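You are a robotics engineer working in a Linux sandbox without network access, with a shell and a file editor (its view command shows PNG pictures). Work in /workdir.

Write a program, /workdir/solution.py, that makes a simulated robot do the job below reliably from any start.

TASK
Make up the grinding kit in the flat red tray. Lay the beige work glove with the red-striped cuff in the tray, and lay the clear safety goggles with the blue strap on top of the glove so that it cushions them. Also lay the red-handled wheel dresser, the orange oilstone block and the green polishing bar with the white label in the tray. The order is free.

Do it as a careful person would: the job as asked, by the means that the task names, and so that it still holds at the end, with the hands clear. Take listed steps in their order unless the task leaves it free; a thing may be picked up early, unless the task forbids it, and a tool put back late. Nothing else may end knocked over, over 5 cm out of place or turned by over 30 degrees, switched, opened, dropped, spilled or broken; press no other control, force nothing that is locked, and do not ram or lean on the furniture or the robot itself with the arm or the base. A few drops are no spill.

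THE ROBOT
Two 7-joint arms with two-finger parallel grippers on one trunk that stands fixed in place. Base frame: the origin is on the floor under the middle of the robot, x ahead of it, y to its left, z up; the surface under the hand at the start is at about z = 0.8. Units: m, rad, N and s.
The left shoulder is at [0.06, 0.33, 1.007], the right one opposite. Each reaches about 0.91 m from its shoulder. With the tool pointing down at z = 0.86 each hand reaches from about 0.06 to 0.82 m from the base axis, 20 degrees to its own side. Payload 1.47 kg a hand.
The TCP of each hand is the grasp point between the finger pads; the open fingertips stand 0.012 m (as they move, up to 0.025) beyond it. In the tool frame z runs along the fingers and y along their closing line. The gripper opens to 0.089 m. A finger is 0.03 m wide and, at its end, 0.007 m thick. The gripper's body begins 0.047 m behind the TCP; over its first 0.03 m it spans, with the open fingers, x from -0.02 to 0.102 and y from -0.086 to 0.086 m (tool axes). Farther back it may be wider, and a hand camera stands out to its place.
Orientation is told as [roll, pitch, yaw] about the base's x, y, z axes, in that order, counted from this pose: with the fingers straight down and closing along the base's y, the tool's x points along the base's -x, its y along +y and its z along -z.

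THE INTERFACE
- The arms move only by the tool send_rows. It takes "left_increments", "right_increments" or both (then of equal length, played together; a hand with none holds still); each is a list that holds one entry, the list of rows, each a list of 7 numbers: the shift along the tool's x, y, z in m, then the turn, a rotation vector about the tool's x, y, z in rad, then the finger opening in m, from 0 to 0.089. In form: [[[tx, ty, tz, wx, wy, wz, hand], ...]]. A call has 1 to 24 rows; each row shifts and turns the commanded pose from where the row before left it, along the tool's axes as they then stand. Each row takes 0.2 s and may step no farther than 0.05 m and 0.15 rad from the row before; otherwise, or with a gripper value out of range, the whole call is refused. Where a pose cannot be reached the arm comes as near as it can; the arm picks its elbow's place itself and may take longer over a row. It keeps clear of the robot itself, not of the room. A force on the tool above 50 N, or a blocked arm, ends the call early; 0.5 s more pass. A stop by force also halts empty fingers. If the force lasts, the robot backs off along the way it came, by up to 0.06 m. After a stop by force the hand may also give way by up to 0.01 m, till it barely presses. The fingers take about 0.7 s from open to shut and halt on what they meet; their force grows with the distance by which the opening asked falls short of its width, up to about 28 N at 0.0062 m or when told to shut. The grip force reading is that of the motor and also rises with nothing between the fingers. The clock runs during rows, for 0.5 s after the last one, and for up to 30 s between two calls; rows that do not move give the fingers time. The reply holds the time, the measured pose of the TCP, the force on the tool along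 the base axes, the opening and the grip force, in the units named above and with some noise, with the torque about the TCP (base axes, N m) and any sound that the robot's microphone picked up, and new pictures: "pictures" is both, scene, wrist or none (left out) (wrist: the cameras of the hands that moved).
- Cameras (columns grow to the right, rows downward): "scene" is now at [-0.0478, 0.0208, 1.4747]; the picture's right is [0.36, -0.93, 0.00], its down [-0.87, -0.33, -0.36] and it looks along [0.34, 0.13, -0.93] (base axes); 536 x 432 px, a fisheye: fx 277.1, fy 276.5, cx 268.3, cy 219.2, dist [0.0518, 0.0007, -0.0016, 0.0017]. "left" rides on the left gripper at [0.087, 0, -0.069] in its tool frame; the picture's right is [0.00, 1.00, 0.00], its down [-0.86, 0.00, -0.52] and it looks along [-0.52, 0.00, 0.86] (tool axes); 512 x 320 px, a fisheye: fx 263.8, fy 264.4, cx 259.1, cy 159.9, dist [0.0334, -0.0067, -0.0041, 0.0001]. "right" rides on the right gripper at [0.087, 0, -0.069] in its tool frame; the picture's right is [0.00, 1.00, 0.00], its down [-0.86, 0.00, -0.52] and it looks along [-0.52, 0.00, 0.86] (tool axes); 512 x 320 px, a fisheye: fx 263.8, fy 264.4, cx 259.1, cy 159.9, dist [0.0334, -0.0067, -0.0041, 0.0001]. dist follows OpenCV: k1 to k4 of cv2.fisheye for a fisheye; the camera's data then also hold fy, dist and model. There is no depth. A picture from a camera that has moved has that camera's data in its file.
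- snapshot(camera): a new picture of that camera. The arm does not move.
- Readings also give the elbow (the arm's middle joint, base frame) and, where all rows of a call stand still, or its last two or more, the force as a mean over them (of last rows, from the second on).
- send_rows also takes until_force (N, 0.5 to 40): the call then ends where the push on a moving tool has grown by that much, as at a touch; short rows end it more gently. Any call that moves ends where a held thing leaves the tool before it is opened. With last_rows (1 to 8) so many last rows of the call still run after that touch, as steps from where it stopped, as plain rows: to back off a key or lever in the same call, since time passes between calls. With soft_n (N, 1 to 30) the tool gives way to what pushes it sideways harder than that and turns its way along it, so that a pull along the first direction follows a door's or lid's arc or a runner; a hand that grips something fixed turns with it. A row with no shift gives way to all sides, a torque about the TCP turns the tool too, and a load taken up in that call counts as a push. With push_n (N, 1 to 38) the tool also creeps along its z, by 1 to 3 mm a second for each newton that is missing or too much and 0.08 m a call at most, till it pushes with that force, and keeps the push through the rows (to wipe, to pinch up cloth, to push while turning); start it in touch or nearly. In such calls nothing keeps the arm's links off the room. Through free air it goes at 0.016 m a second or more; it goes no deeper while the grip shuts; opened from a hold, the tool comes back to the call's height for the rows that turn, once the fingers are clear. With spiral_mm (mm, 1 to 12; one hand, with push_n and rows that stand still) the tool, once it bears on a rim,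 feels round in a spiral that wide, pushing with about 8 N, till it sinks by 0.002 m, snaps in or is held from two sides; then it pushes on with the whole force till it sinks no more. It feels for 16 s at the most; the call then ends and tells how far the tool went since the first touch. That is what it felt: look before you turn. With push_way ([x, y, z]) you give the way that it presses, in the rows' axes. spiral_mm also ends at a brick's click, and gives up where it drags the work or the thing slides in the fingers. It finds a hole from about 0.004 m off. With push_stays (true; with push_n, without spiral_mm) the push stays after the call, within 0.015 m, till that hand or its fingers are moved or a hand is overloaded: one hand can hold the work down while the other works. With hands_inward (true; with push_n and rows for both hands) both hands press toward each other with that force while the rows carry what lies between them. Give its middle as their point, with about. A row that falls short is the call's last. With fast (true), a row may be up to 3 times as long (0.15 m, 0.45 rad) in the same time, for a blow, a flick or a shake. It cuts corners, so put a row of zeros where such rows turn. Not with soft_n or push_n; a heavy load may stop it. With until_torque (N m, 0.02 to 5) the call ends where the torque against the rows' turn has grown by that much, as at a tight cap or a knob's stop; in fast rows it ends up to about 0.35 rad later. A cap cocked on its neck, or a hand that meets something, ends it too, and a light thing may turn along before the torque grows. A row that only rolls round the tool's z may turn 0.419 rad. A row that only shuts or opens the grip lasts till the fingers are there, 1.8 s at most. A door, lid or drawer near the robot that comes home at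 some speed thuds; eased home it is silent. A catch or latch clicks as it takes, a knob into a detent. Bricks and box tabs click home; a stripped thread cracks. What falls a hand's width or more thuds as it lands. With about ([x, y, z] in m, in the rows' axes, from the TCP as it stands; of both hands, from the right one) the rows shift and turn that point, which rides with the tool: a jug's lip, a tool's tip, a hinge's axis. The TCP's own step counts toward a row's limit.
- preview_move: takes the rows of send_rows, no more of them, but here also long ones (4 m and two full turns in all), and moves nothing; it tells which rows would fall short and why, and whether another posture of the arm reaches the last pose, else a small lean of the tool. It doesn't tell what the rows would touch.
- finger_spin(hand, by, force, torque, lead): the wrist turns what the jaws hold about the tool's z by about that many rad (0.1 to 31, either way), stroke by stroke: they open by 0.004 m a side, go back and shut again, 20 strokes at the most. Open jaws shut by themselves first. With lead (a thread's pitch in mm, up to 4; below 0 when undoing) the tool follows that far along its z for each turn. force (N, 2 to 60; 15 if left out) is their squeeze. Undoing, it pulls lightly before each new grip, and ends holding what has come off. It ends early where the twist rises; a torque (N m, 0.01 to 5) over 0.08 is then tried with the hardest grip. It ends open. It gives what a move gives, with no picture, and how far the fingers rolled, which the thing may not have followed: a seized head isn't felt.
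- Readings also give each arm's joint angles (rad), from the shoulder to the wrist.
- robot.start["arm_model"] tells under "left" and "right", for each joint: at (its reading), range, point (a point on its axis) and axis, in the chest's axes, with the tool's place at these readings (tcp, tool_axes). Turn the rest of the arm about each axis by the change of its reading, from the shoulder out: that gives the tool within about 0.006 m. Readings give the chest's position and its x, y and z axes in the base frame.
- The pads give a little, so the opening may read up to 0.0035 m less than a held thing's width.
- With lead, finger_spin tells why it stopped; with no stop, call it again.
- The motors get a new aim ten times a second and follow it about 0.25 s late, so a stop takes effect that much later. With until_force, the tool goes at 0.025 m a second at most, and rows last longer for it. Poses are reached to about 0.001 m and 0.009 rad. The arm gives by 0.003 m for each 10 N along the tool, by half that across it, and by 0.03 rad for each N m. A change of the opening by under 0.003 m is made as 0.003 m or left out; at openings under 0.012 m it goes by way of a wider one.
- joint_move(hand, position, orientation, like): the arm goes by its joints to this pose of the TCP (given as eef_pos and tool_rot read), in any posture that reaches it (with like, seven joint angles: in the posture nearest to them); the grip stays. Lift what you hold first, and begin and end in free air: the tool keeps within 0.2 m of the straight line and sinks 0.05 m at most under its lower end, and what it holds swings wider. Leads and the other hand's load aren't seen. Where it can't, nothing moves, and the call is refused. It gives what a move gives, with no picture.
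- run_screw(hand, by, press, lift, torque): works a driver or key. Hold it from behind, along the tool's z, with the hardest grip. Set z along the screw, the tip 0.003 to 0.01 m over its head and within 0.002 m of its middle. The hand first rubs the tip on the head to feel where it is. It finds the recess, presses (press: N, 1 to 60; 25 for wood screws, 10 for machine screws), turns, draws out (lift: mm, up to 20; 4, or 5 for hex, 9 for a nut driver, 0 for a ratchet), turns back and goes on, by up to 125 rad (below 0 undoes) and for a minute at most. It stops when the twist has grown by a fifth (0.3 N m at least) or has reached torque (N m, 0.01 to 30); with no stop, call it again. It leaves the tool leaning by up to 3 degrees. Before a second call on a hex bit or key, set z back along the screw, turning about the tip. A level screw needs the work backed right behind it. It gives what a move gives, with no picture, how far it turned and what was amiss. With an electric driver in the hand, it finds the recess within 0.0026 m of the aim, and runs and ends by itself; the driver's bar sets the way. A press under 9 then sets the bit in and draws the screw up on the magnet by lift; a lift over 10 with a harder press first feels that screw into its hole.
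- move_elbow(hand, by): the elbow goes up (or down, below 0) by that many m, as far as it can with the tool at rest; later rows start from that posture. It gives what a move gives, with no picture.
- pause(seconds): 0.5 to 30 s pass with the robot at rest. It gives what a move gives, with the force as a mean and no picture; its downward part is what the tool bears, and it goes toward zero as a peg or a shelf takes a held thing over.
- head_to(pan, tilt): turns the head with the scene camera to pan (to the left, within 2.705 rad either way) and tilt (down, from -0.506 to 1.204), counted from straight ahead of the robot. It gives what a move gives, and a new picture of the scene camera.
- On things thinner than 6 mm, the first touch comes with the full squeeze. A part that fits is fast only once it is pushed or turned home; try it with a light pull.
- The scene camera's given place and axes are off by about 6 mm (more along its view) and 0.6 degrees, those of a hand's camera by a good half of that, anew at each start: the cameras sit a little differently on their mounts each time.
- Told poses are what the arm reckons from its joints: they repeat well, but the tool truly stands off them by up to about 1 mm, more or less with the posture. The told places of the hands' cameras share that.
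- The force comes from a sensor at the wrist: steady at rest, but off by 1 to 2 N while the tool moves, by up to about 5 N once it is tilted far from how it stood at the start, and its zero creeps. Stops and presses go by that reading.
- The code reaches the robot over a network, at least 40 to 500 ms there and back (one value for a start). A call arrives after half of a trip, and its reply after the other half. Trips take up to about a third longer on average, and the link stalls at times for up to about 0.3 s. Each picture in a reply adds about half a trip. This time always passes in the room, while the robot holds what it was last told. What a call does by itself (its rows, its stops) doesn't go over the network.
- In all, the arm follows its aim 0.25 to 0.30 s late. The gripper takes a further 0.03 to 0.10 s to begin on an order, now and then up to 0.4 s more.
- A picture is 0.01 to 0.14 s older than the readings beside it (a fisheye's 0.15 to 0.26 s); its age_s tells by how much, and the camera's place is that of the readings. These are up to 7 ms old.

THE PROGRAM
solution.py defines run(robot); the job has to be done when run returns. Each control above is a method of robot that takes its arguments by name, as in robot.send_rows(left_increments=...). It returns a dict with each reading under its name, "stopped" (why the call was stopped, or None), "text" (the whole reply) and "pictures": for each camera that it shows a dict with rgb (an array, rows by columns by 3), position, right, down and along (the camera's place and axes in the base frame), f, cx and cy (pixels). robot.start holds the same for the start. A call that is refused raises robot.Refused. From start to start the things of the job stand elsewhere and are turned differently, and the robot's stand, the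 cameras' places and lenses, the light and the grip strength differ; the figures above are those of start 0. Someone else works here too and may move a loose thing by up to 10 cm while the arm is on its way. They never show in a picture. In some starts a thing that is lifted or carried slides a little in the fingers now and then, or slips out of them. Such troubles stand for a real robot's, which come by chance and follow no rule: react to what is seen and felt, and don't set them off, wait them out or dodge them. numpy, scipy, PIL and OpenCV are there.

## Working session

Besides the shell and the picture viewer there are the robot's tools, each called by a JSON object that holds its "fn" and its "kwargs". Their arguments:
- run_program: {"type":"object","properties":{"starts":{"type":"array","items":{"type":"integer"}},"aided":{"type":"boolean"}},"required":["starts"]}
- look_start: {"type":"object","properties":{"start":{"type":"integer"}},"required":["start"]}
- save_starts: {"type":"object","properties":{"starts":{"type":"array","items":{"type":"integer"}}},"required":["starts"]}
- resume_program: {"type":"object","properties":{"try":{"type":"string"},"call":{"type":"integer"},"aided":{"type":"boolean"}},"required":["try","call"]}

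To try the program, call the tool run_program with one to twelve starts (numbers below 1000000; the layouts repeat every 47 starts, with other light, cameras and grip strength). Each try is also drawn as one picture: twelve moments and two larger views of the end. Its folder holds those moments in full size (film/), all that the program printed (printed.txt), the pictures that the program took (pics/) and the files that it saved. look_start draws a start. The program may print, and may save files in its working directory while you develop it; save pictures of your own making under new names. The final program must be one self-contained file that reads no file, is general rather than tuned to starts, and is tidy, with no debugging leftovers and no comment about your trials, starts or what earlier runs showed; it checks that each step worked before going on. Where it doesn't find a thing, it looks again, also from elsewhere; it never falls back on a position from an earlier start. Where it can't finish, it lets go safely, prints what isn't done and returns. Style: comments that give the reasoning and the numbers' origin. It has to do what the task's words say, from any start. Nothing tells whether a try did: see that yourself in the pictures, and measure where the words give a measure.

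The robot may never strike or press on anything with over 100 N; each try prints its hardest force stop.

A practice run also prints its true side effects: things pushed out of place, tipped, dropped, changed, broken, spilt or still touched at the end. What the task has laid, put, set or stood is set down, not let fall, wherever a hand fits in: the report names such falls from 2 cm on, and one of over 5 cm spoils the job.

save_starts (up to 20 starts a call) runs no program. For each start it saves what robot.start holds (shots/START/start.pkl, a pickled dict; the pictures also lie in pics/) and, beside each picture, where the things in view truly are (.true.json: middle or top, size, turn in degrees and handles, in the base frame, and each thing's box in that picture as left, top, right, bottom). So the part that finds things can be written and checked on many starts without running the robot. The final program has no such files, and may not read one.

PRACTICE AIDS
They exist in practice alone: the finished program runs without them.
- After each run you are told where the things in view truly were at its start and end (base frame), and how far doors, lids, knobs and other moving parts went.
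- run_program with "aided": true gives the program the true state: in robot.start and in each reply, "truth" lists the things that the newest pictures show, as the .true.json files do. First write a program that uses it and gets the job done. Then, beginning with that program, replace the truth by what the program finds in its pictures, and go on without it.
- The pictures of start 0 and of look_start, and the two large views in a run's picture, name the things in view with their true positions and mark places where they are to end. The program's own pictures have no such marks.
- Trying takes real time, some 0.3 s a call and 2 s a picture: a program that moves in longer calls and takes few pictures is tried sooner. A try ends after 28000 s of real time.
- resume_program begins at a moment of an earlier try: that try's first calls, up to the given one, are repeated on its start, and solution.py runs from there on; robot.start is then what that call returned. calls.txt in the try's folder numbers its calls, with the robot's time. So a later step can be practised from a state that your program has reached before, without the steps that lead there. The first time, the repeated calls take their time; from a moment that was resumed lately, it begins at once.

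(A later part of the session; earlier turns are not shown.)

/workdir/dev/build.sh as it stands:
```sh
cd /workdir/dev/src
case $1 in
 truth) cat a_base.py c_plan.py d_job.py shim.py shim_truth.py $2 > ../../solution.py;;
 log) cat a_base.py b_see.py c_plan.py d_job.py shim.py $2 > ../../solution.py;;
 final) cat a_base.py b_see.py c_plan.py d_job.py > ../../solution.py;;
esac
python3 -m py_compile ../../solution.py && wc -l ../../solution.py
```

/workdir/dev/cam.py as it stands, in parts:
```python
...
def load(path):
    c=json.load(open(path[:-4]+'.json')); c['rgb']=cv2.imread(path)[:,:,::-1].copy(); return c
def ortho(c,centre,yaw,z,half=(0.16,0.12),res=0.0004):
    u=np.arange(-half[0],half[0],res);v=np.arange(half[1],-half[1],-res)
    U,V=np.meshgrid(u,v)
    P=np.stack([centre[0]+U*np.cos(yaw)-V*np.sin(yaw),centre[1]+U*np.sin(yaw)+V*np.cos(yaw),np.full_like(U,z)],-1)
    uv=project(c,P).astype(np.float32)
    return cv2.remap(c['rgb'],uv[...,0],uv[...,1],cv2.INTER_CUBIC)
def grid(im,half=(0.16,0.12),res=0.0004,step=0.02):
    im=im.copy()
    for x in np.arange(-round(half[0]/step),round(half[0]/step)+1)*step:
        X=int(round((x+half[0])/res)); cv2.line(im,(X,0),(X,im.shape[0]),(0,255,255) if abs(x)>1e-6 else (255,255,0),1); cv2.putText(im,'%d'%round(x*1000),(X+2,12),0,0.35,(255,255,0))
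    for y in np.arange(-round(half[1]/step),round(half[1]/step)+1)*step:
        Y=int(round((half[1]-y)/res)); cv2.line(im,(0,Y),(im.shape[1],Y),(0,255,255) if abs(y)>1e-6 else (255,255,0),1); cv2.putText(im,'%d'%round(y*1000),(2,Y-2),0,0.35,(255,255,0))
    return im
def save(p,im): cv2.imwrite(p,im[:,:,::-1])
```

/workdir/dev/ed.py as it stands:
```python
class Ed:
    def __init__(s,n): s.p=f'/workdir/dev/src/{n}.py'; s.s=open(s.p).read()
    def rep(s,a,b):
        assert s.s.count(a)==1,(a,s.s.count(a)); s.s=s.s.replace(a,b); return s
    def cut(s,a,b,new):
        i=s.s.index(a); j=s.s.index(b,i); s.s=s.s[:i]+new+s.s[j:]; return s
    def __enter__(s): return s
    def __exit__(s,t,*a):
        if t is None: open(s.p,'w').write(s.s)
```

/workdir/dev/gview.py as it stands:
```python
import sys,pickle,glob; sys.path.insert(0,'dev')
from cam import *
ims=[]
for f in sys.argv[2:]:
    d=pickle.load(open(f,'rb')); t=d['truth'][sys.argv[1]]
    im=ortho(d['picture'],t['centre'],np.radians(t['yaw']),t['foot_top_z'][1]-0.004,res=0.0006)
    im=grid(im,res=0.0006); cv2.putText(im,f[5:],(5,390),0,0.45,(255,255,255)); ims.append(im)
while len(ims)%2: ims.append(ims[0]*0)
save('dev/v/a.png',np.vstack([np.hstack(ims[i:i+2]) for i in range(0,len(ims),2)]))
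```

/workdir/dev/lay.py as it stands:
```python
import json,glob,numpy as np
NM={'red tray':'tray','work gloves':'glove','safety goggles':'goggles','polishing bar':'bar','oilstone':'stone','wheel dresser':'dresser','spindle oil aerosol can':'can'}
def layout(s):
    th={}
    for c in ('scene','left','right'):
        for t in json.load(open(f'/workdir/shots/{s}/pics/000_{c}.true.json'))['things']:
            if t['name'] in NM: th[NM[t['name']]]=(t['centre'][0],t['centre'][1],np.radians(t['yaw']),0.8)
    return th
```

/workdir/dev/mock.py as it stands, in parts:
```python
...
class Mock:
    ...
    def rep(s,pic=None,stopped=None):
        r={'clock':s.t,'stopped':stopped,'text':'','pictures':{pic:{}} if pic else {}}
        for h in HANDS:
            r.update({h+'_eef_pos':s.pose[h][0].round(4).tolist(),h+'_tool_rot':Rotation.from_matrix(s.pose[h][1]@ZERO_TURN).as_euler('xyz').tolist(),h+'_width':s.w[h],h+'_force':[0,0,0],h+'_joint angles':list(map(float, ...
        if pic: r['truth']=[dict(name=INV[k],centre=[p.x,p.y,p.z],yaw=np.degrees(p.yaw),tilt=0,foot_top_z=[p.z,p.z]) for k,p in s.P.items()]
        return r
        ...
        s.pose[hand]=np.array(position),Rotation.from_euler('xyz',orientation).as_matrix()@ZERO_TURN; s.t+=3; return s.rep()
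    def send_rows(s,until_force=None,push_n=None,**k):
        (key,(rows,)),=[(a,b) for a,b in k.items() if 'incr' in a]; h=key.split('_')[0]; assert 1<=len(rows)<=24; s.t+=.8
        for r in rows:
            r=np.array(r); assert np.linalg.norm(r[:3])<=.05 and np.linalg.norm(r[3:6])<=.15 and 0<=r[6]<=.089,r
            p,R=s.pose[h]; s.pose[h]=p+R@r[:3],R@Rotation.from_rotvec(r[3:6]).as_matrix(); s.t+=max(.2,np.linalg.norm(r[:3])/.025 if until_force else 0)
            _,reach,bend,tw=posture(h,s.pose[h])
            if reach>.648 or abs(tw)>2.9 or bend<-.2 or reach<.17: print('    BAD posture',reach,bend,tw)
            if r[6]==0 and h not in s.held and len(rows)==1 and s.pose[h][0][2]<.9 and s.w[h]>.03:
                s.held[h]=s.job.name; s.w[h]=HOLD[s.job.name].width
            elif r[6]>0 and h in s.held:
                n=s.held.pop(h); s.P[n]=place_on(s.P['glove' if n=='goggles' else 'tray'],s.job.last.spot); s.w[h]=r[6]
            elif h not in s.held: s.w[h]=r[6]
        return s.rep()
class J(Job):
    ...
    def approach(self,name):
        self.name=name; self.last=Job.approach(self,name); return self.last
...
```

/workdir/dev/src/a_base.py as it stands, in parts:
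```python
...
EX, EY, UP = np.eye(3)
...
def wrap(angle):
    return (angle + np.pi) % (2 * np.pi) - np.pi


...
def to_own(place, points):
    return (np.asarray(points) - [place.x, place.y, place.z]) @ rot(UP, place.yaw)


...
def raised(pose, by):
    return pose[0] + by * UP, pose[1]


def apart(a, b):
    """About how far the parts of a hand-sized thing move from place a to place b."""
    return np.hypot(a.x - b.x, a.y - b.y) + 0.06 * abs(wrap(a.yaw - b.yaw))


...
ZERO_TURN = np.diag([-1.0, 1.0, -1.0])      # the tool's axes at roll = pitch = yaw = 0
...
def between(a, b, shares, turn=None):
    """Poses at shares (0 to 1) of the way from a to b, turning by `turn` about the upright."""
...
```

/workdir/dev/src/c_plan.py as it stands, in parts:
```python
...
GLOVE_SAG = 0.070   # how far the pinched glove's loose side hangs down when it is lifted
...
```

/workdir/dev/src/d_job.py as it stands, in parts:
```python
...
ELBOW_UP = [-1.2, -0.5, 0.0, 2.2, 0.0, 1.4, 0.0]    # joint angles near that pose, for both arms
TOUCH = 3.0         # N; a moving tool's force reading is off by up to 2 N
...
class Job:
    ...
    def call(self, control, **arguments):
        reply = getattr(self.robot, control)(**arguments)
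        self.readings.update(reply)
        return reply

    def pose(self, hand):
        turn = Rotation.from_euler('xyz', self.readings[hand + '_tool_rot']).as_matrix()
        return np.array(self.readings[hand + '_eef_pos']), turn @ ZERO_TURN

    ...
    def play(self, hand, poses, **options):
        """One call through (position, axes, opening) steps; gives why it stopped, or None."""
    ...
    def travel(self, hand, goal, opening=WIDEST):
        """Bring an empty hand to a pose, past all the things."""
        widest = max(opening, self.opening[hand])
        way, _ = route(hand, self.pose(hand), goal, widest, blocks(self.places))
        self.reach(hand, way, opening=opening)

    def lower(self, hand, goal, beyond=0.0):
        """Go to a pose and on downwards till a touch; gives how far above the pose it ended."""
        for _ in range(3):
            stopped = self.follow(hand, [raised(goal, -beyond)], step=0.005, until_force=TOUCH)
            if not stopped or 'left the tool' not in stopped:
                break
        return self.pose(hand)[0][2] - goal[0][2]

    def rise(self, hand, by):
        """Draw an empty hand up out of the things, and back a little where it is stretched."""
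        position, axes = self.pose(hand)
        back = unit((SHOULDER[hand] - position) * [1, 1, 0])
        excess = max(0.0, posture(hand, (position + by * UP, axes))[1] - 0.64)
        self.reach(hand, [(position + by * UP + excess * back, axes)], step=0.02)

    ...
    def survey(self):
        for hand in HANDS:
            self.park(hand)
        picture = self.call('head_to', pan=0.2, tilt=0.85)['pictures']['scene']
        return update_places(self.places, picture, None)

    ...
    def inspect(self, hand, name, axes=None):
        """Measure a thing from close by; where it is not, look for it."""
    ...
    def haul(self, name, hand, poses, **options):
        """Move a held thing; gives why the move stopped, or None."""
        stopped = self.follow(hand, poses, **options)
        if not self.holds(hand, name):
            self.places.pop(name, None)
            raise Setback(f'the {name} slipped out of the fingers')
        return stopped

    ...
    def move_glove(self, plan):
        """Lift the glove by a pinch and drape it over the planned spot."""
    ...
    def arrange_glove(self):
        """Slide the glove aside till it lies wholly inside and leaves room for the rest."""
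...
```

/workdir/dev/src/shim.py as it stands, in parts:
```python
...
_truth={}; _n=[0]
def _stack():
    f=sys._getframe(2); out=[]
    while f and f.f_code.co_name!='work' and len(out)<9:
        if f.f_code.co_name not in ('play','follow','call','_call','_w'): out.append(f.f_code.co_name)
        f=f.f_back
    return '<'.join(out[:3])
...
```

View /workdir/dev/v/a.png

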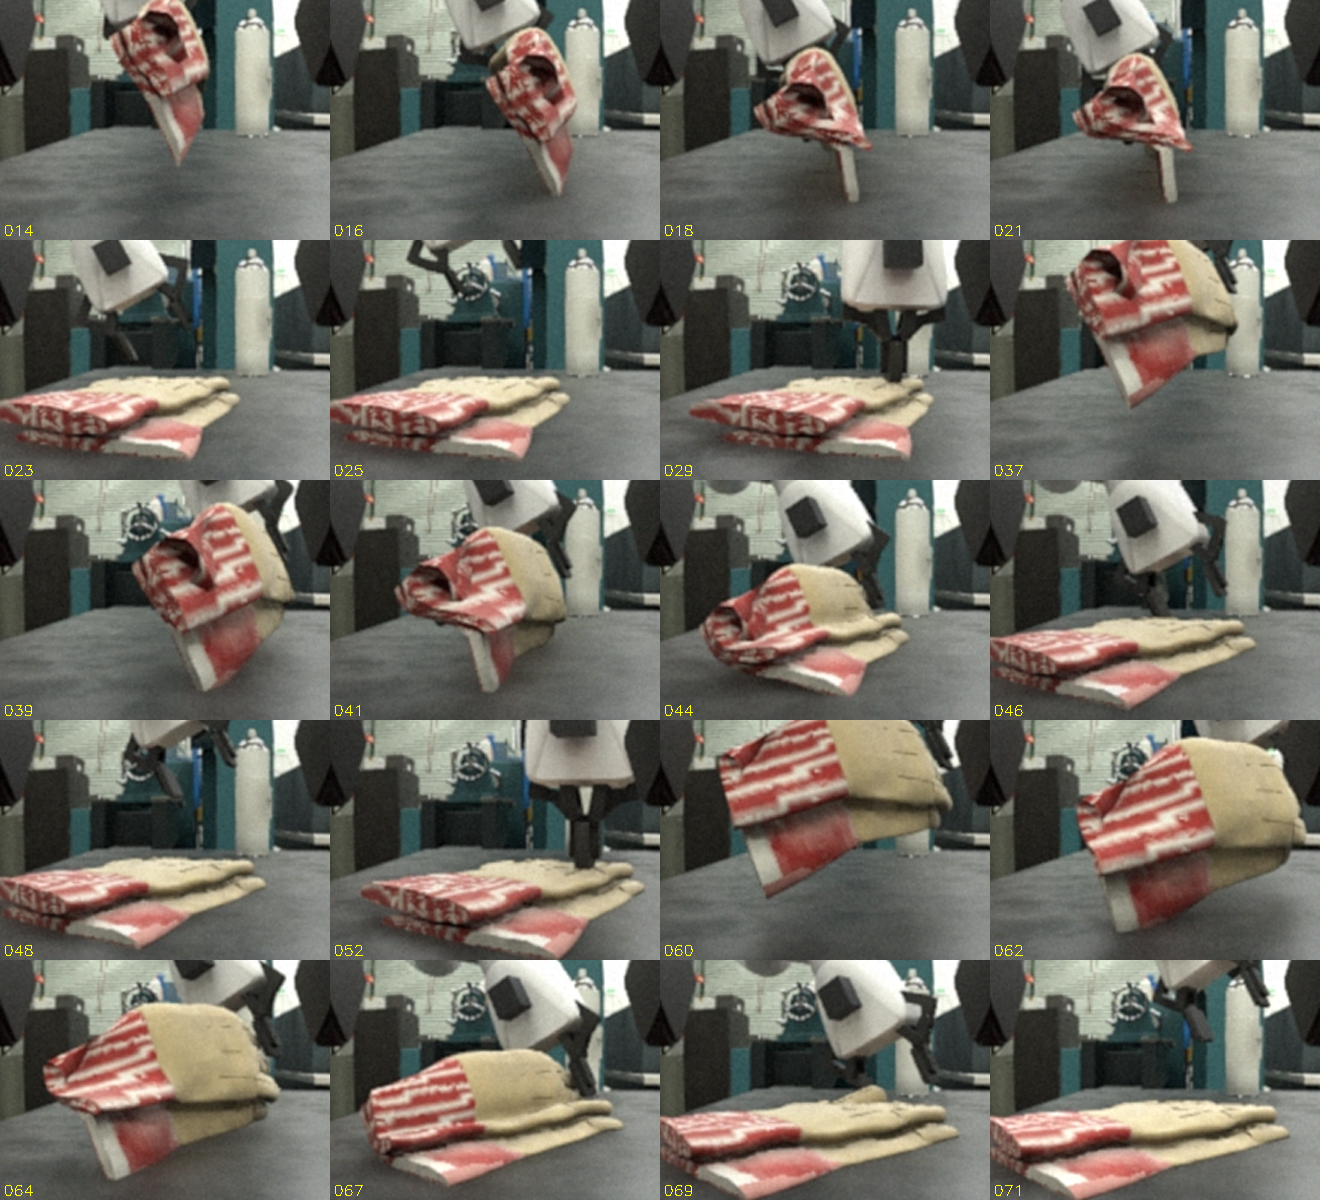

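```bash
cd /workdir && python3 dev/gview.py glove runs/023_start{4,3,6}/view_010_*.pkl runs/023_start14/view_012_right.pkl; python3 - <<'EOF'
import json
for s in range(20):
    for t in json.load(open(f'/workdir/shots/{s}/pics/000_scene.true.json'))['things']:
        if t['name']=='work gloves': print(s,t.get('size'),end='; ')
EOF
```

```text
0 [0.27, 0.161, 0.026]; 1 [0.27, 0.161, 0.026]; 2 [0.27, 0.161, 0.026]; 3 [0.27, 0.161, 0.026]; 4 [0.27, 0.161, 0.026]; 5 [0.27, 0.161, 0.026]; 6 [0.27, 0.161, 0.026]; 7 [0.27, 0.161, 0.026]; 8 [0.27, 0.161, 0.026]; 9 [0.27, 0.161, 0.026]; 10 [0.27, 0.161, 0.026]; 11 [0.27, 0.161, 0.026]; 12 [0.27, 0.161, 0.026]; 13 [0.27, 0.161, 0.026]; 14 [0.27, 0.161, 0.026]; 15 [0.27, 0.161, 0.026]; 16 [0.27, 0.161, 0.026]; 17 [0.27, 0.161, 0.026]; 18 [0.27, 0.161, 0.026]; 19 [0.27, 0.161, 0.026]; 
```

View /workdir/dev/v/a.png

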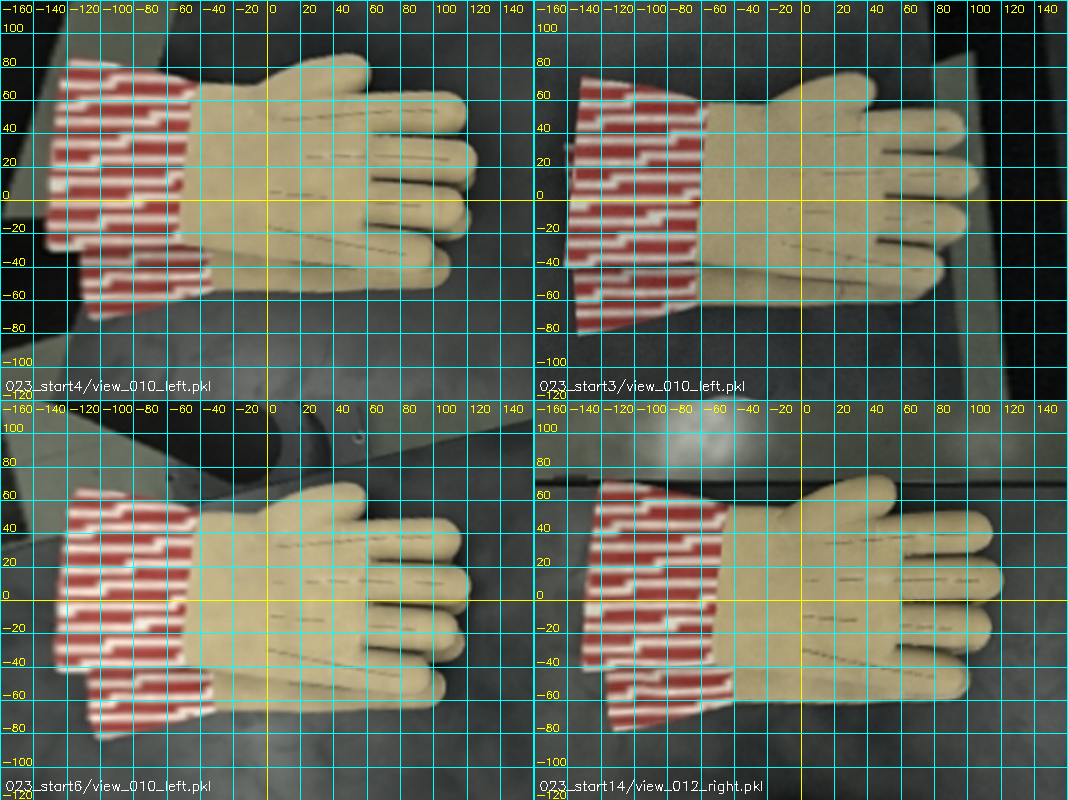

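```bash
cd /workdir && cat > dev/gview.py <<'EOF'
import sys,pickle,glob; sys.path.insert(0,'dev')
from cam import *
ims=[]
for a in sys.argv[1:]:
    n,f=a.split(':'); f=glob.glob('runs/'+f+'*.pkl')[0]
    d=pickle.load(open(f,'rb')); t=d['truth'][n]
    k=1.5 if n=='tray' else 1
    im=ortho(d['picture'],t['centre'],np.radians(t['yaw']),t['foot_top_z'][1]-0.004*(n=='glove'),half=(0.16*k,0.12*k),res=0.0006*k)[:400,:533]
    im=grid(im,half=(0.16*k,0.12*k),res=0.0006*k,step=0.02*k); cv2.putText(im,f[5:],(5,390),0,0.45,(255,255,255)); ims.append(im)
while len(ims)%2: ims.append(ims[0]*0)
save('dev/v/a.png',np.vstack([np.hstack(ims[i:i+2]) for i in range(0,len(ims),2)]))
EOF
python3 dev/gview.py glove:023_start4/view_013 glove:023_start4/view_007 glove:023_start4/view_003 tray:023_start4/view_007 tray:023_start4/view_010 tray:023_start4/view_003; python3 -c "
import pickle; d=pickle.load(open('runs/023_start4/view_010_left.pkl','rb')); print(d['truth']['glove'])"
```

```text
{'name': 'work gloves', 'centre': [0.46, 0.264, 0.813], 'size': [0.27, 0.161, 0.026], 'yaw': 18.0, 'tilt': 0, 'foot_top_z': [0.8, 0.826]}
```

View /workdir/dev/v/a.png

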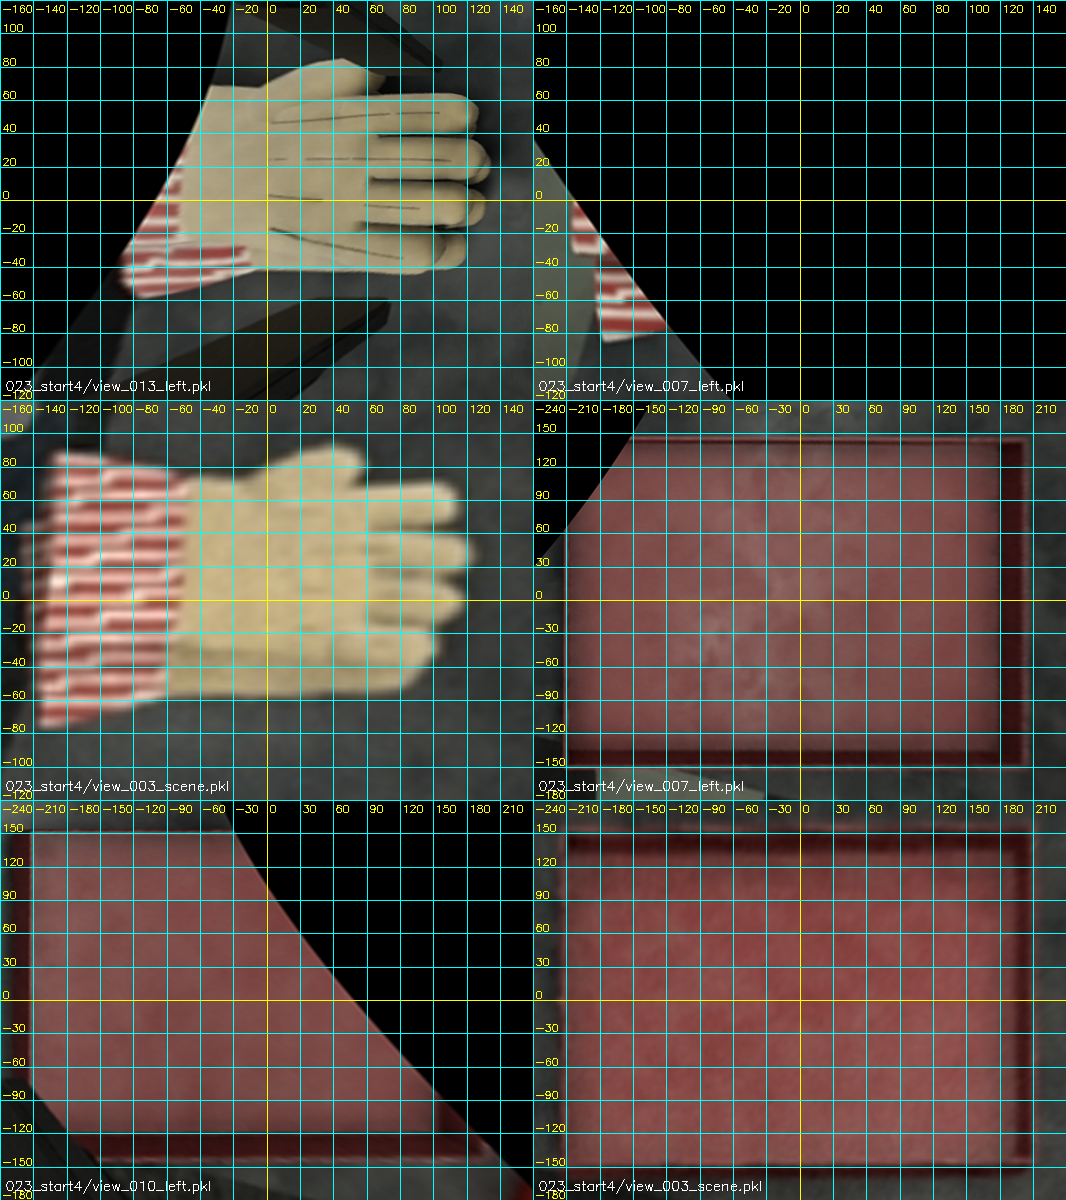

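```bash
cd /workdir && cat > /tmp/ed3.py <<'EOF'
from ed import Ed
with Ed('c_plan') as e:
    e.rep("pick = steps[0][0] + 0.016 * EY, steps[0][1]        # coming down clear of the edge","pick = steps[0][0] + 0.026 * EY, steps[0][1]        # 10 mm clear of the thumb's flank")
    e.rep("""    Its loose side lands first; the hand then draws away from it on the way down,
    so that this side trails behind and is not folded under.
""","""    Its loose side lands first, on edge; the hand then draws away from it while it
    sinks, so that this side trails behind and is not folded under.
""")
    e.rep("np.array([0, -0.085, GLOVE_SAG - 0.004])","np.array([0, -0.08, GLOVE_SAG - 0.01])")
with Ed('d_job') as e:
    e.rep('''    def set_fingers(self''','''    def press_along(self, hand, goal, force, rows):
        """Move level to a pose's place and heading, pressing downwards all the way."""
        start = self.pose(hand)
        shares = np.r_[np.zeros(5), np.linspace(0, 1, rows + 1)]    # the push builds up first
        way = between(start, (goal[0] * [1, 1, 0] + start[0] * UP, goal[1]), shares)
        self.play(hand, [(*pose, self.opening[hand]) for pose in zip(*way)],
                  push_n=force, push_way=(-UP @ start[1]).tolist())

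    def set_fingers(self''')
    e.rep('''        self.haul('glove', hand, [landed, raised(down, 0.012)], step=0.01, until_force=3 * TOUCH)
        self.lower(hand, down)
''','''        self.haul('glove', hand, [landed], step=0.01, until_force=TOUCH)
        self.press_along(hand, down, DRAPE_FORCE, 19)
        self.lower(hand, down)
''')
    e.cut("        start = self.pose(hand)\n        end = end[0]","        self.places['glove'] = target\n        self.rise(hand, 0.04)",'''        # 6 N is four times the glove's weight, which is enough for the pads to take it along.
        self.press_along(hand, end, 6, int(np.clip(apart(self.places['glove'], target) / 0.006, 4, 19)))
''')
    e.rep("ATTEMPTS = 5 ","DRAPE_FORCE = 4\nATTEMPTS = 5 ")
    e.cut("        if self.pose(hand)[0][2] < 1.0:     # a joint","    # ---- looking",'''        turn = Rotation.from_matrix(goal[1] @ ZERO_TURN).as_euler('xyz')
        for near in (self.pose(hand)[0][2] < 1.0, True):    # from low down a joint move may sink into things
            if near:
                self.travel(hand, goal)
            with contextlib.suppress(self.robot.Refused):
                self.call('joint_move', hand=hand, position=goal[0].tolist(),
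                          orientation=turn.tolist(), like=ELBOW_UP)
                break
        self.parked.add(hand)

''')
with Ed('a_base') as e:
    e.rep("import itertools\n","import contextlib\nimport itertools\n")
with Ed('shim') as e:
    e.rep("""        for line in r['text'].split""","""        if h and 'glove' in _stack():
            for t in r.get('truth') or []:
                if t['name']=='work gloves': print('      GLOVE',t['centre'],t['yaw'],t['tilt'],t['foot_top_z'])
        for line in r['text'].split""")
EOF
PYTHONPATH=dev python3 /tmp/ed3.py; sed -i 's/until_force=None,push_n=None,/until_force=None,push_n=None,push_way=None,/' dev/mock.py; python3 dev/mock.py q 3 | head -1
cat > dev/x11.py <<'EOF'

def _run(robot):
    job=Job(robot); job.survey(); job.inspect('left','tray')
    try:
        plan=job.approach('glove'); tr=job.places['tray']
        pa=job.press_along
        def press(h,goal,f,n):
            pa(h,goal,f,n); print('> pressed dz %.0f'%((job.pose(h)[0][2]-goal[0][2])*1000),job.readings[h+'_force'],job.readings['stopped'])
        job.press_along=press
        job.move_glove(plan); job.laid.add('glove'); tg=job.places['glove']
        job.inspect(plan.hand,'tray'); g=job.places['glove']
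        print('> laid',plan.hand,np.round(to_own(tg,[g.x,g.y,0])[:2]*1000),'%.0f'%np.degrees(wrap(g.yaw-tg.yaw)),_truth['glove']['foot_top_z'],'tray moved %.0f'%(1000*apart(tr,job.places['tray'])))
        job.arrange_glove(); g=job.places['glove']; t2=job.places['tray']
        print('> arranged',np.round(to_own(t2,[g.x,g.y,0])[:2]*1000),'%.0f'%np.degrees(wrap(g.yaw-t2.yaw)),_truth['glove']['foot_top_z'],'tray moved %.0f'%(1000*apart(tr,t2)))
    except Setback as s: print('> setback',s)
_run0=_run
EOF
bash dev/build.sh truth ../x11.py
```

```text
== 3 ([], np.float64(265.7133210365075), 131) cpu 6
1116 ../../solution.py
```

{"fn": "run_program", "kwargs": {"starts": [0,1,2,4,5,8,13,16,19,7], "aided": true}}

```text
start 0: the program ran to its end; ended at 105 s after 41 calls; force stops 0; side effects: none; picture: runs/024_start0/film.png
truly, at the start (base frame, m): work gloves middle [0.363, 0.539, 0.813], turned -88.0 degrees; tray top [0.49, 0.048, 0.802], turned 150.0 degrees; safety goggles middle [0.667, 0.585, 0.837], turned -85.0 degrees; wheel dresser middle [0.37, -0.283, 0.812], turned -146.0 degrees; oilstone middle [0.736, -0.239, 0.81], turned 0.0 degrees; polishing bar middle [0.616, 0.376, 0.815], turned -163.0 degrees; red tray middle [0.49, 0.048, 0.812], turned 150.0 degrees; spindle oil aerosol can middle [0.6, 0.83, 0.92], turned 60.0 degrees
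truly, at the end (base frame, m): work gloves middle [0.471, 0.114, 0.816], turned -30.0 degrees; tray top [0.49, 0.048, 0.802], turned 150.0 degrees; safety goggles middle [0.667, 0.585, 0.837], turned -85.0 degrees; wheel dresser middle [0.37, -0.283, 0.812], turned -146.0 degrees; oilstone middle [0.736, -0.239, 0.81], turned 0.0 degrees; polishing bar middle [0.616, 0.376, 0.815], turned -163.0 degrees; red tray middle [0.49, 0.048, 0.812], turned 150.0 degrees
> pressed dz 47 [0.0, 0.0, -0.9] None
> laid left [-2.  4.] 1 [0.803, 0.829] tray moved 0
> pressed dz 1 [-0.3, -3.0, 5.5] None
> arranged [ 49. -48.] -180 [0.803, 0.829] tray moved 0

start 1: the program ran to its end; ended at 39 s after 17 calls; force stops 0; side effects: work gloves is still touched; picture: runs/024_start1/film.png
truly, at the start (base frame, m): work gloves middle [0.457, 0.437, 0.813], turned 53.0 degrees; tray top [0.676, -0.052, 0.802], turned 10.0 degrees; safety goggles middle [0.768, 0.412, 0.837], turned 74.0 degrees; wheel dresser middle [0.532, -0.34, 0.812], turned 11.0 degrees; oilstone middle [0.772, -0.309, 0.81], turned 173.0 degrees; polishing bar middle [0.685, 0.196, 0.815], turned -26.0 degrees; red tray middle [0.676, -0.052, 0.812], turned 10.0 degrees
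truly, at the end (base frame, m): work gloves middle [0.525, 0.397, 0.824], turned 70.0 degrees; tray top [0.676, -0.052, 0.802], turned 10.0 degrees; safety goggles middle [0.768, 0.412, 0.837], turned 74.0 degrees; wheel dresser middle [0.532, -0.34, 0.812], turned 11.0 degrees; oilstone middle [0.772, -0.309, 0.81], turned 173.0 degrees; polishing bar middle [0.685, 0.196, 0.815], turned -26.0 degrees; spindle oil aerosol can middle [0.651, 0.77, 0.92], turned 60.0 degrees
> setback the fingers did not close on the glove

start 2: the program ran to its end; ended at 95 s after 40 calls; force stops 0; side effects: none; picture: runs/024_start2/film.png
truly, at the start (base frame, m): work gloves middle [0.503, 0.3, 0.813], turned 50.0 degrees; tray top [0.623, -0.16, 0.802], turned -90.0 degrees; safety goggles middle [0.797, 0.354, 0.837], turned -8.0 degrees; wheel dresser middle [0.425, -0.455, 0.812], turned 175.0 degrees; oilstone middle [0.842, -0.445, 0.81], turned 103.0 degrees; polishing bar middle [0.725, 0.148, 0.815], turned 84.0 degrees; red tray middle [0.623, -0.16, 0.812], turned -90.0 degrees
truly, at the end (base frame, m): work gloves middle [0.671, -0.109, 0.816], turned 88.0 degrees; tray top [0.623, -0.16, 0.802], turned -90.0 degrees; safety goggles middle [0.797, 0.354, 0.837], turned -8.0 degrees; wheel dresser middle [0.425, -0.455, 0.812], turned 175.0 degrees; oilstone middle [0.842, -0.445, 0.81], turned 103.0 degrees; polishing bar middle [0.725, 0.148, 0.815], turned 84.0 degrees; red tray middle [0.623, -0.16, 0.812], turned -90.0 degrees
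> pressed dz 42 [0.7, 0.7, -1.6] None
> laid left [5. 5.] 1 [0.803, 0.829] tray moved 0
> pressed dz 0 [-1.7, -0.6, 6.2] None
> arranged [-51.  48.] 178 [0.803, 0.829] tray moved 0

start 4: the program ran to its end; ended at 52 s after 21 calls; force stops 0; side effects: none; picture: runs/024_start4/film.png
truly, at the start (base frame, m): work gloves middle [0.46, 0.264, 0.813], turned 18.0 degrees; tray top [0.541, -0.133, 0.802], turned -76.0 degrees; safety goggles middle [0.771, 0.514, 0.837], turned 81.0 degrees; wheel dresser middle [0.434, -0.471, 0.812], turned -4.0 degrees; oilstone middle [0.841, -0.443, 0.81], turned -103.0 degrees; polishing bar middle [0.766, 0.297, 0.815], turned -61.0 degrees; red tray middle [0.541, -0.133, 0.812], turned -76.0 degrees
truly, at the end (base frame, m): work gloves middle [0.563, 0.019, 0.836], turned 42.0 degrees; tray top [0.541, -0.133, 0.802], turned -76.0 degrees; safety goggles middle [0.771, 0.514, 0.837], turned 81.0 degrees; wheel dresser middle [0.434, -0.471, 0.812], turned -4.0 degrees; oilstone middle [0.841, -0.443, 0.81], turned -103.0 degrees; polishing bar middle [0.766, 0.297, 0.815], turned -61.0 degrees; red tray middle [0.541, -0.133, 0.812], turned -76.0 degrees
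> setback the glove slipped out of the fingers

start 5: the program ran to its end; ended at 96 s after 42 calls; force stops 0; side effects: none; picture: runs/024_start5/film.png
truly, at the start (base frame, m): work gloves middle [0.463, 0.413, 0.813], turned -74.0 degrees; tray top [0.688, -0.1, 0.802], turned -88.0 degrees; safety goggles middle [0.814, 0.489, 0.837], turned -146.0 degrees; wheel dresser middle [0.634, -0.362, 0.812], turned 13.0 degrees; oilstone middle [0.758, -0.37, 0.81], turned 90.0 degrees; polishing bar middle [0.764, 0.196, 0.815], turned 115.0 degrees; red tray middle [0.688, -0.1, 0.812], turned -88.0 degrees
truly, at the end (base frame, m): work gloves middle [0.732, -0.051, 0.816], turned 92.0 degrees; tray top [0.688, -0.1, 0.802], turned -88.0 degrees; safety goggles middle [0.814, 0.489, 0.837], turned -146.0 degrees; wheel dresser middle [0.634, -0.362, 0.812], turned 13.0 degrees; oilstone middle [0.758, -0.37, 0.81], turned 90.0 degrees; polishing bar middle [0.764, 0.196, 0.815], turned 115.0 degrees; red tray middle [0.688, -0.1, 0.812], turned -88.0 degrees
> pressed dz 43 [-0.1, 0.1, -1.0] None
> laid left [ 7. -0.] 3 [0.803, 0.829] tray moved 0
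> pressed dz 1 [-1.2, -1.8, 6.1] None
> arranged [-47.  46.] -180 [0.803, 0.829] tray moved 0

start 8: the program ran to its end; ended at 90 s after 39 calls; force stops 0; side effects: none; picture: runs/024_start8/film.png
truly, at the start (base frame, m): work gloves middle [0.475, 0.135, 0.813], turned 156.0 degrees; tray top [0.562, -0.214, 0.802], turned 89.0 degrees; safety goggles middle [0.679, 0.436, 0.837], turned 81.0 degrees; wheel dresser middle [0.325, -0.349, 0.812], turned 99.0 degrees; oilstone middle [0.823, -0.297, 0.81], turned -100.0 degrees; polishing bar middle [0.771, 0.048, 0.815], turned -104.0 degrees; red tray middle [0.562, -0.214, 0.812], turned 89.0 degrees
truly, at the end (base frame, m): work gloves middle [0.515, -0.163, 0.816], turned 90.0 degrees; tray top [0.562, -0.214, 0.802], turned 89.0 degrees; safety goggles middle [0.679, 0.436, 0.837], turned 81.0 degrees; wheel dresser middle [0.325, -0.349, 0.812], turned 99.0 degrees; oilstone middle [0.823, -0.297, 0.81], turned -100.0 degrees; polishing bar middle [0.771, 0.048, 0.815], turned -104.0 degrees; red tray middle [0.562, -0.214, 0.812], turned 89.0 degrees
> pressed dz 40 [0.0, 0.0, -1.4] None
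> laid left [9. 4.] 2 [0.803, 0.829] tray moved 0
> pressed dz 1 [3.0, -1.5, 5.1] None
> arranged [50. 48.] 1 [0.803, 0.829] tray moved 0

start 13: the program ran to its end; ended at 101 s after 41 calls; force stops 0; side effects: none; picture: runs/024_start13/film.png
truly, at the start (base frame, m): work gloves middle [0.492, 0.552, 0.813], turned -113.0 degrees; tray top [0.65, -0.026, 0.802], turned -88.0 degrees; safety goggles middle [0.742, 0.511, 0.837], turned 170.0 degrees; wheel dresser middle [0.42, -0.14, 0.812], turned 66.0 degrees; oilstone middle [0.788, -0.339, 0.81], turned 92.0 degrees; polishing bar middle [0.672, 0.267, 0.815], turned 103.0 degrees; red tray middle [0.65, -0.026, 0.812], turned -88.0 degrees
truly, at the end (base frame, m): work gloves middle [0.694, 0.025, 0.816], turned 91.0 degrees; tray top [0.65, -0.026, 0.802], turned -88.0 degrees; safety goggles middle [0.742, 0.511, 0.837], turned 170.0 degrees; wheel dresser middle [0.42, -0.14, 0.812], turned 66.0 degrees; oilstone middle [0.788, -0.339, 0.81], turned 92.0 degrees; polishing bar middle [0.672, 0.267, 0.815], turned 103.0 degrees; red tray middle [0.65, -0.026, 0.812], turned -88.0 degrees
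> pressed dz 50 [-0.6, 0.6, -0.5] None
> laid left [ 9. -3.] 4 [0.803, 0.829] tray moved 0
> pressed dz 1 [-1.1, -1.3, 5.7] None
> arranged [-49.  46.] 179 [0.803, 0.829] tray moved 0

start 16: the program ran to its end; ended at 99 s after 45 calls; force stops 0; side effects: none; picture: runs/024_start16/film.png
truly, at the start (base frame, m): work gloves middle [0.431, 0.305, 0.813], turned 88.0 degrees; tray top [0.658, -0.057, 0.802], turned 174.0 degrees; safety goggles middle [0.786, 0.561, 0.837], turned 8.0 degrees; wheel dresser middle [0.506, -0.394, 0.812], turned 4.0 degrees; oilstone middle [0.632, -0.263, 0.81], turned 179.0 degrees; polishing bar middle [0.703, 0.288, 0.815], turned -27.0 degrees; red tray middle [0.658, -0.057, 0.812], turned 174.0 degrees
truly, at the end (base frame, m): work gloves middle [0.71, -0.019, 0.816], turned 174.0 degrees; tray top [0.658, -0.057, 0.802], turned 174.0 degrees; safety goggles middle [0.786, 0.561, 0.837], turned 8.0 degrees; wheel dresser middle [0.506, -0.394, 0.812], turned 4.0 degrees; oilstone middle [0.632, -0.263, 0.81], turned 179.0 degrees; polishing bar middle [0.703, 0.288, 0.815], turned -27.0 degrees; red tray middle [0.658, -0.057, 0.812], turned 174.0 degrees
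> pressed dz 70 [0.3, -0.1, -1.1] None
> laid left [11. 15.] -3 [0.803, 0.829] tray moved 0
> pressed dz -1 [-3.1, -1.9, 6.0] None
> arranged [-48. -43.] 0 [0.803, 0.829] tray moved 0

start 19: the program ran to its end; ended at 39 s after 17 calls; force stops 0; side effects: none; picture: runs/024_start19/film.png
truly, at the start (base frame, m): work gloves middle [0.421, 0.365, 0.813], turned 161.0 degrees; tray top [0.528, -0.1, 0.802], turned -88.0 degrees; safety goggles middle [0.714, 0.462, 0.837], turned 57.0 degrees; wheel dresser middle [0.339, -0.343, 0.812], turned -91.0 degrees; oilstone middle [0.74, -0.412, 0.81], turned 171.0 degrees; polishing bar middle [0.742, 0.224, 0.815], turned -41.0 degrees; red tray middle [0.528, -0.1, 0.812], turned -88.0 degrees
truly, at the end (base frame, m): work gloves middle [0.421, 0.365, 0.813], turned 161.0 degrees; tray top [0.528, -0.1, 0.802], turned -88.0 degrees; safety goggles middle [0.714, 0.462, 0.837], turned 57.0 degrees; wheel dresser middle [0.339, -0.343, 0.812], turned -91.0 degrees; oilstone middle [0.74, -0.412, 0.81], turned 171.0 degrees; polishing bar middle [0.742, 0.224, 0.815], turned -41.0 degrees; spindle oil aerosol can middle [0.528, 0.72, 0.92], turned 60.0 degrees
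> setback the fingers met something above the glove

start 7: the program ran to its end; ended at 101 s after 43 calls; force stops 0; side effects: none; picture: runs/024_start7/film.png
truly, at the start (base frame, m): work gloves middle [0.513, 0.222, 0.813], turned -16.0 degrees; tray top [0.622, -0.083, 0.802], turned -176.0 degrees; safety goggles middle [0.711, 0.463, 0.837], turned -42.0 degrees; wheel dresser middle [0.644, -0.412, 0.812], turned 27.0 degrees; oilstone middle [0.805, -0.403, 0.81], turned -117.0 degrees; polishing bar middle [0.878, 0.152, 0.815], turned -132.0 degrees; red tray middle [0.622, -0.083, 0.812], turned -176.0 degrees
truly, at the end (base frame, m): work gloves middle [0.663, -0.037, 0.816], turned -178.0 degrees; tray top [0.622, -0.083, 0.802], turned -176.0 degrees; safety goggles middle [0.711, 0.463, 0.837], turned -42.0 degrees; wheel dresser middle [0.644, -0.412, 0.812], turned 27.0 degrees; oilstone middle [0.805, -0.403, 0.81], turned -117.0 degrees; polishing bar middle [0.878, 0.152, 0.815], turned -132.0 degrees; red tray middle [0.622, -0.083, 0.812], turned -176.0 degrees
> pressed dz 39 [0.0, 0.6, -1.1] None
> laid left [13. -4.] 2 [0.803, 0.829] tray moved 0
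> pressed dz 0 [-1.1, -1.1, 6.0] None
> arranged [-44. -43.] -2 [0.803, 0.829] tray moved 0
```

```bash
cd /workdir; cat > dev/g.sh <<'EOF'
# g.sh run pattern before after : compact log round a pattern
grep -m1 -B${3:-0} -A${4:-20} "$2" runs/$1*/log.txt | sed -E "s/ +/ /g; s/stopped in row ([0-9]+) \((left|right) hand\): the/r\1/; s/, /,/g; s/force on the tool changed by as much as was asked.*/TOUCH/; s/; the commanded.*//; s/glove\(.*//; $([ -z "$Q" ] && echo 's/ q \[[^]]*\]//')" | cut -c1-200
EOF
for s in 1 19; do Q=1 bash dev/g.sh 024_start$s/ "PICTURE left look<approach" 3 12; echo; done; bash dev/g.sh 024_start4/ "descend<pinch" 0 20; echo; bash dev/g.sh 024_start0/ "press_along" 3 9;  bash dev/g.sh 024_start16/ "press_along" 3 9
```

```text
grep: runs/024_start1/*/log.txt: No such file or directory
grep: runs/024_start19/*/log.txt: No such file or directory
grep: runs/024_start4/*/log.txt: No such file or directory
grep: runs/024_start0/*/log.txt: No such file or directory
grep: runs/024_start16/*/log.txt: No such file or directory
```

```bash
cd /workdir && sed -i 's#runs/$1\*/log.txt#runs/$1/log.txt#' dev/g.sh
for s in 1 19; do Q=1 bash dev/g.sh 024_start$s "PICTURE left look<approach" 3 12; echo; done; bash dev/g.sh 024_start4 "descend<pinch" 0 20; echo; bash dev/g.sh 024_start0 "press_along" 3 9;  bash dev/g.sh 024_start16 "press_along" 3 9
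```

```text
 10 23.6 PICTURE left look<view<inspect 
 PLAN glove left cost 1.3 open 0.089 pick [-0.15 0.26 0. ] hold [-0.15 0.44 0. ] at [ 0.108 -0. 0.037] spot [-0.025 0.02 2.942] target 0.648 -0.037 178 (0.4s)
 11 26.9 l reach<travel<approach n9 p [0.4906,0.5453,0.8691] r [0.25,-0.15,-2.25] F [-0.2,0.1,0.5] w 0.0889 q [-1.5,0.4,1.0,2.1,-0.0,0.9,0.4] 
 13 28.1 PICTURE left look<approach<_run 
 14 31.3 l lower<descend<pinch_glove n10 u3.0 p [0.4911,0.5446,0.828] r [0.26,-0.14,-2.26] F [-0.8,0.6,1.6] w 0.0889 q [-1.5,0.4,0.9,2.1,-0.1,0.8,0.4] STOP r10 TOUCH
 GLOVE [0.457,0.437,0.813] 53.0 0 [0.8,0.826]
 15 33.7 l reach<pinch_glove<move_glove n8 p [0.5114,0.5298,0.8311] r [0.26,-0.14,-2.26] F [0.0,0.5,0.4] w 0.0889 q [-1.4,0.5,0.9,2.1,-0.1,0.8,0.5] 
 GLOVE [0.46,0.431,0.813] 50.0 0 [0.8,0.826]
 16 37.1 l pinch_glove<move_glove<_run n13 p8 p [0.5239,0.5234,0.838] r [0.45,-0.14,-2.28] F [-2.9,1.5,9.4] w 0.0472 q [-1.5,0.5,1.0,2.1,0.0,0.7,0.3] 
 GLOVE [0.501,0.402,0.815] 59.0 0 [0.799,0.832]
 17 38.5 l set_fingers<grip<pinch_glove n1 p [0.528,0.5224,0.847] r [0.46,-0.12,-2.3] F [0.5,-0.7,9.3] w 0.0144 q [-1.5,0.5,1.1,2.1,0.0,0.7,0.3] STOP r1 held thing left the tool
 GLOVE [0.525,0.397,0.824] 70.0 12 [0.79,0.857]
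> setback the fingers did not close on the glove


 14 31.7 l lower<descend<pinch_glove n10 u3.0 p [0.5486,0.3326,0.8258] r [0.26,-0.0,-2.82] F [0.0,0.5,0.5] w 0.0888 STOP r10 TOUCH
 GLOVE [0.46,0.264,0.813] 18.0 0 [0.8,0.826]
 15 34.1 l reach<pinch_glove<move_glove n8 p [0.5562,0.3084,0.829] r [0.26,0.01,-2.83] F [-0.3,0.8,0.5] w 0.0888 
 GLOVE [0.458,0.258,0.813] 12.0 0 [0.8,0.826]
 16 37.6 l pinch_glove<move_glove<_run n13 p8 p [0.5607,0.2962,0.8339] r [0.44,0.0,-2.84] F [-1.1,2.2,7.0] w 0.0536 
 GLOVE [0.461,0.249,0.826] 12.0 42 [0.788,0.864]
 17 39.6 l set_fingers<grip<pinch_glove n1 p [0.5628,0.2931,0.8404] r [0.46,0.0,-2.84] F [-2.6,-1.9,19.1] w 0.0296 
 GLOVE [0.465,0.241,0.834] 14.0 63 [0.793,0.875]
 18 42.4 l haul<move_glove<_run n10 p [0.5607,0.2916,0.9452] r [0.44,0.01,-2.83] F [-0.1,0.6,-0.1] w 0.0296 
 GLOVE [0.459,0.261,0.914] 14.0 64 [0.848,0.98]
 19 45.3 l haul<carry<move_glove n3 u3.0 p [0.5699,0.2486,0.9444] r [0.43,0.0,-2.61] F [-0.2,0.4,-0.6] w 0.0296 
 GLOVE [0.476,0.195,0.913] 27.0 65 [0.846,0.98]
 20 49.5 l haul<carry<move_glove n4 u3.0 p [0.5861,0.1709,0.9437] r [0.44,0.01,-2.24] F [-0.3,0.2,-0.7] w 0.0296 
 GLOVE [0.513,0.088,0.91] 48.0 64 [0.841,0.978]
 21 52.1 l haul<carry<move_glove n3 u3.0 p [0.5975,0.1223,0.9439] r [0.44,0.0,-1.99] F [0.8,0.3,0.9] w 0.0000 STOP r3 held thing left the tool
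 GLOVE [0.563,0.019,0.836] 42.0 10 [0.794,0.878]
> setback the glove slipped out of the fingers

 GLOVE [0.468,-0.006,0.899] -20.0 65 [0.827,0.97]
 27 72.2 l haul<move_glove<_run n5 u3.0 p [0.5702,-0.0454,0.8972] r [0.44,-0.0,2.81] F [-0.3,0.2,-0.9] w 0.0297 
 GLOVE [0.466,-0.006,0.865] -20.0 65 [0.803,0.927]
 28 77.9 l press_along<press<move_glove n24 p4 p [0.5958,0.0316,0.8839] r [0.44,0.01,2.83] F [0.0,0.0,-0.9] w 0.0297 
 GLOVE [0.481,0.068,0.858] -20.0 65 [0.802,0.913]
> pressed dz 47 [0.0,0.0,-0.9] None
 29 80.0 l lower<move_glove<_run n10 u3.0 p [0.5948,0.0308,0.8617] r [0.44,0.0,2.82] F [-0.6,-0.4,-1.5] w 0.0297 STOP r7 TOUCH
 GLOVE [0.478,0.056,0.846] -20.0 66 [0.8,0.891]
 30 81.3 l set_fingers<move_glove<_run n1 p [0.5947,0.0301,0.8632] r [0.44,0.0,2.82] F [-0.1,0.2,-0.2] w 0.0704 
 GLOVE [0.469,0.065,0.818] -29.0 0 [0.802,0.834]
 31 82.8 l reach<rise<move_glove n4 p [0.5946,0.0305,0.9426] r [0.44,0.0,2.82] F [-0.3,0.5,-0.1] w 0.0704 
 GLOVE [0.469,0.065,0.816] -29.0 0 [0.803,0.829]
 32 85.5 l reach<travel<view n9 p [0.5632,0.0329,1.1272] r [0.03,0.09,2.82] F [0.0,0.1,0.4] w 0.0888 
 GLOVE [0.6,0.009,0.906] -178.0 66 [0.825,0.988]
 30 63.7 l haul<move_glove<_run n7 u3.0 p [0.4936,0.0004,0.926] r [0.44,-0.15,0.03] F [-0.6,0.1,-1.0] w 0.0273 STOP r5 TOUCH
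 GLOVE [0.601,0.002,0.876] -178.0 67 [0.803,0.95]
 31 69.2 l press_along<press<move_glove n24 p4 p [0.5018,-0.0784,0.9089] r [0.44,-0.12,0.03] F [0.3,-0.1,-1.1] w 0.0268 
 GLOVE [0.608,-0.052,0.867] -178.0 67 [0.802,0.932]
> pressed dz 70 [0.3,-0.1,-1.1] None
 32 70.8 l lower<move_glove<_run n14 u3.0 p [0.5011,-0.0786,0.8945] r [0.44,-0.12,0.03] F [-0.5,-0.3,-0.7] w 0.0268 STOP r5 TOUCH
 GLOVE [0.611,-0.054,0.854] -178.0 67 [0.79,0.918]
 33 72.0 l set_fingers<move_glove<_run n1 p [0.5014,-0.0781,0.8945] r [0.44,-0.12,0.03] F [0.1,0.0,-0.2] w 0.0699 
 GLOVE [0.621,-0.068,0.816] 171.0 0 [0.803,0.829]
 34 73.6 l reach<rise<move_glove n4 p [0.5016,-0.0786,0.9741] r [0.44,-0.12,0.03] F [-0.1,-0.3,0.1] w 0.0699 
 GLOVE [0.621,-0.068,0.816] 171.0 0 [0.803,0.829]
 35 76.0 l reach<travel<view n7 p [0.5289,-0.0434,1.1082] r [-0.05,-0.08,0.04] F [0.1,0.1,-0.1] w 0.0889 
```

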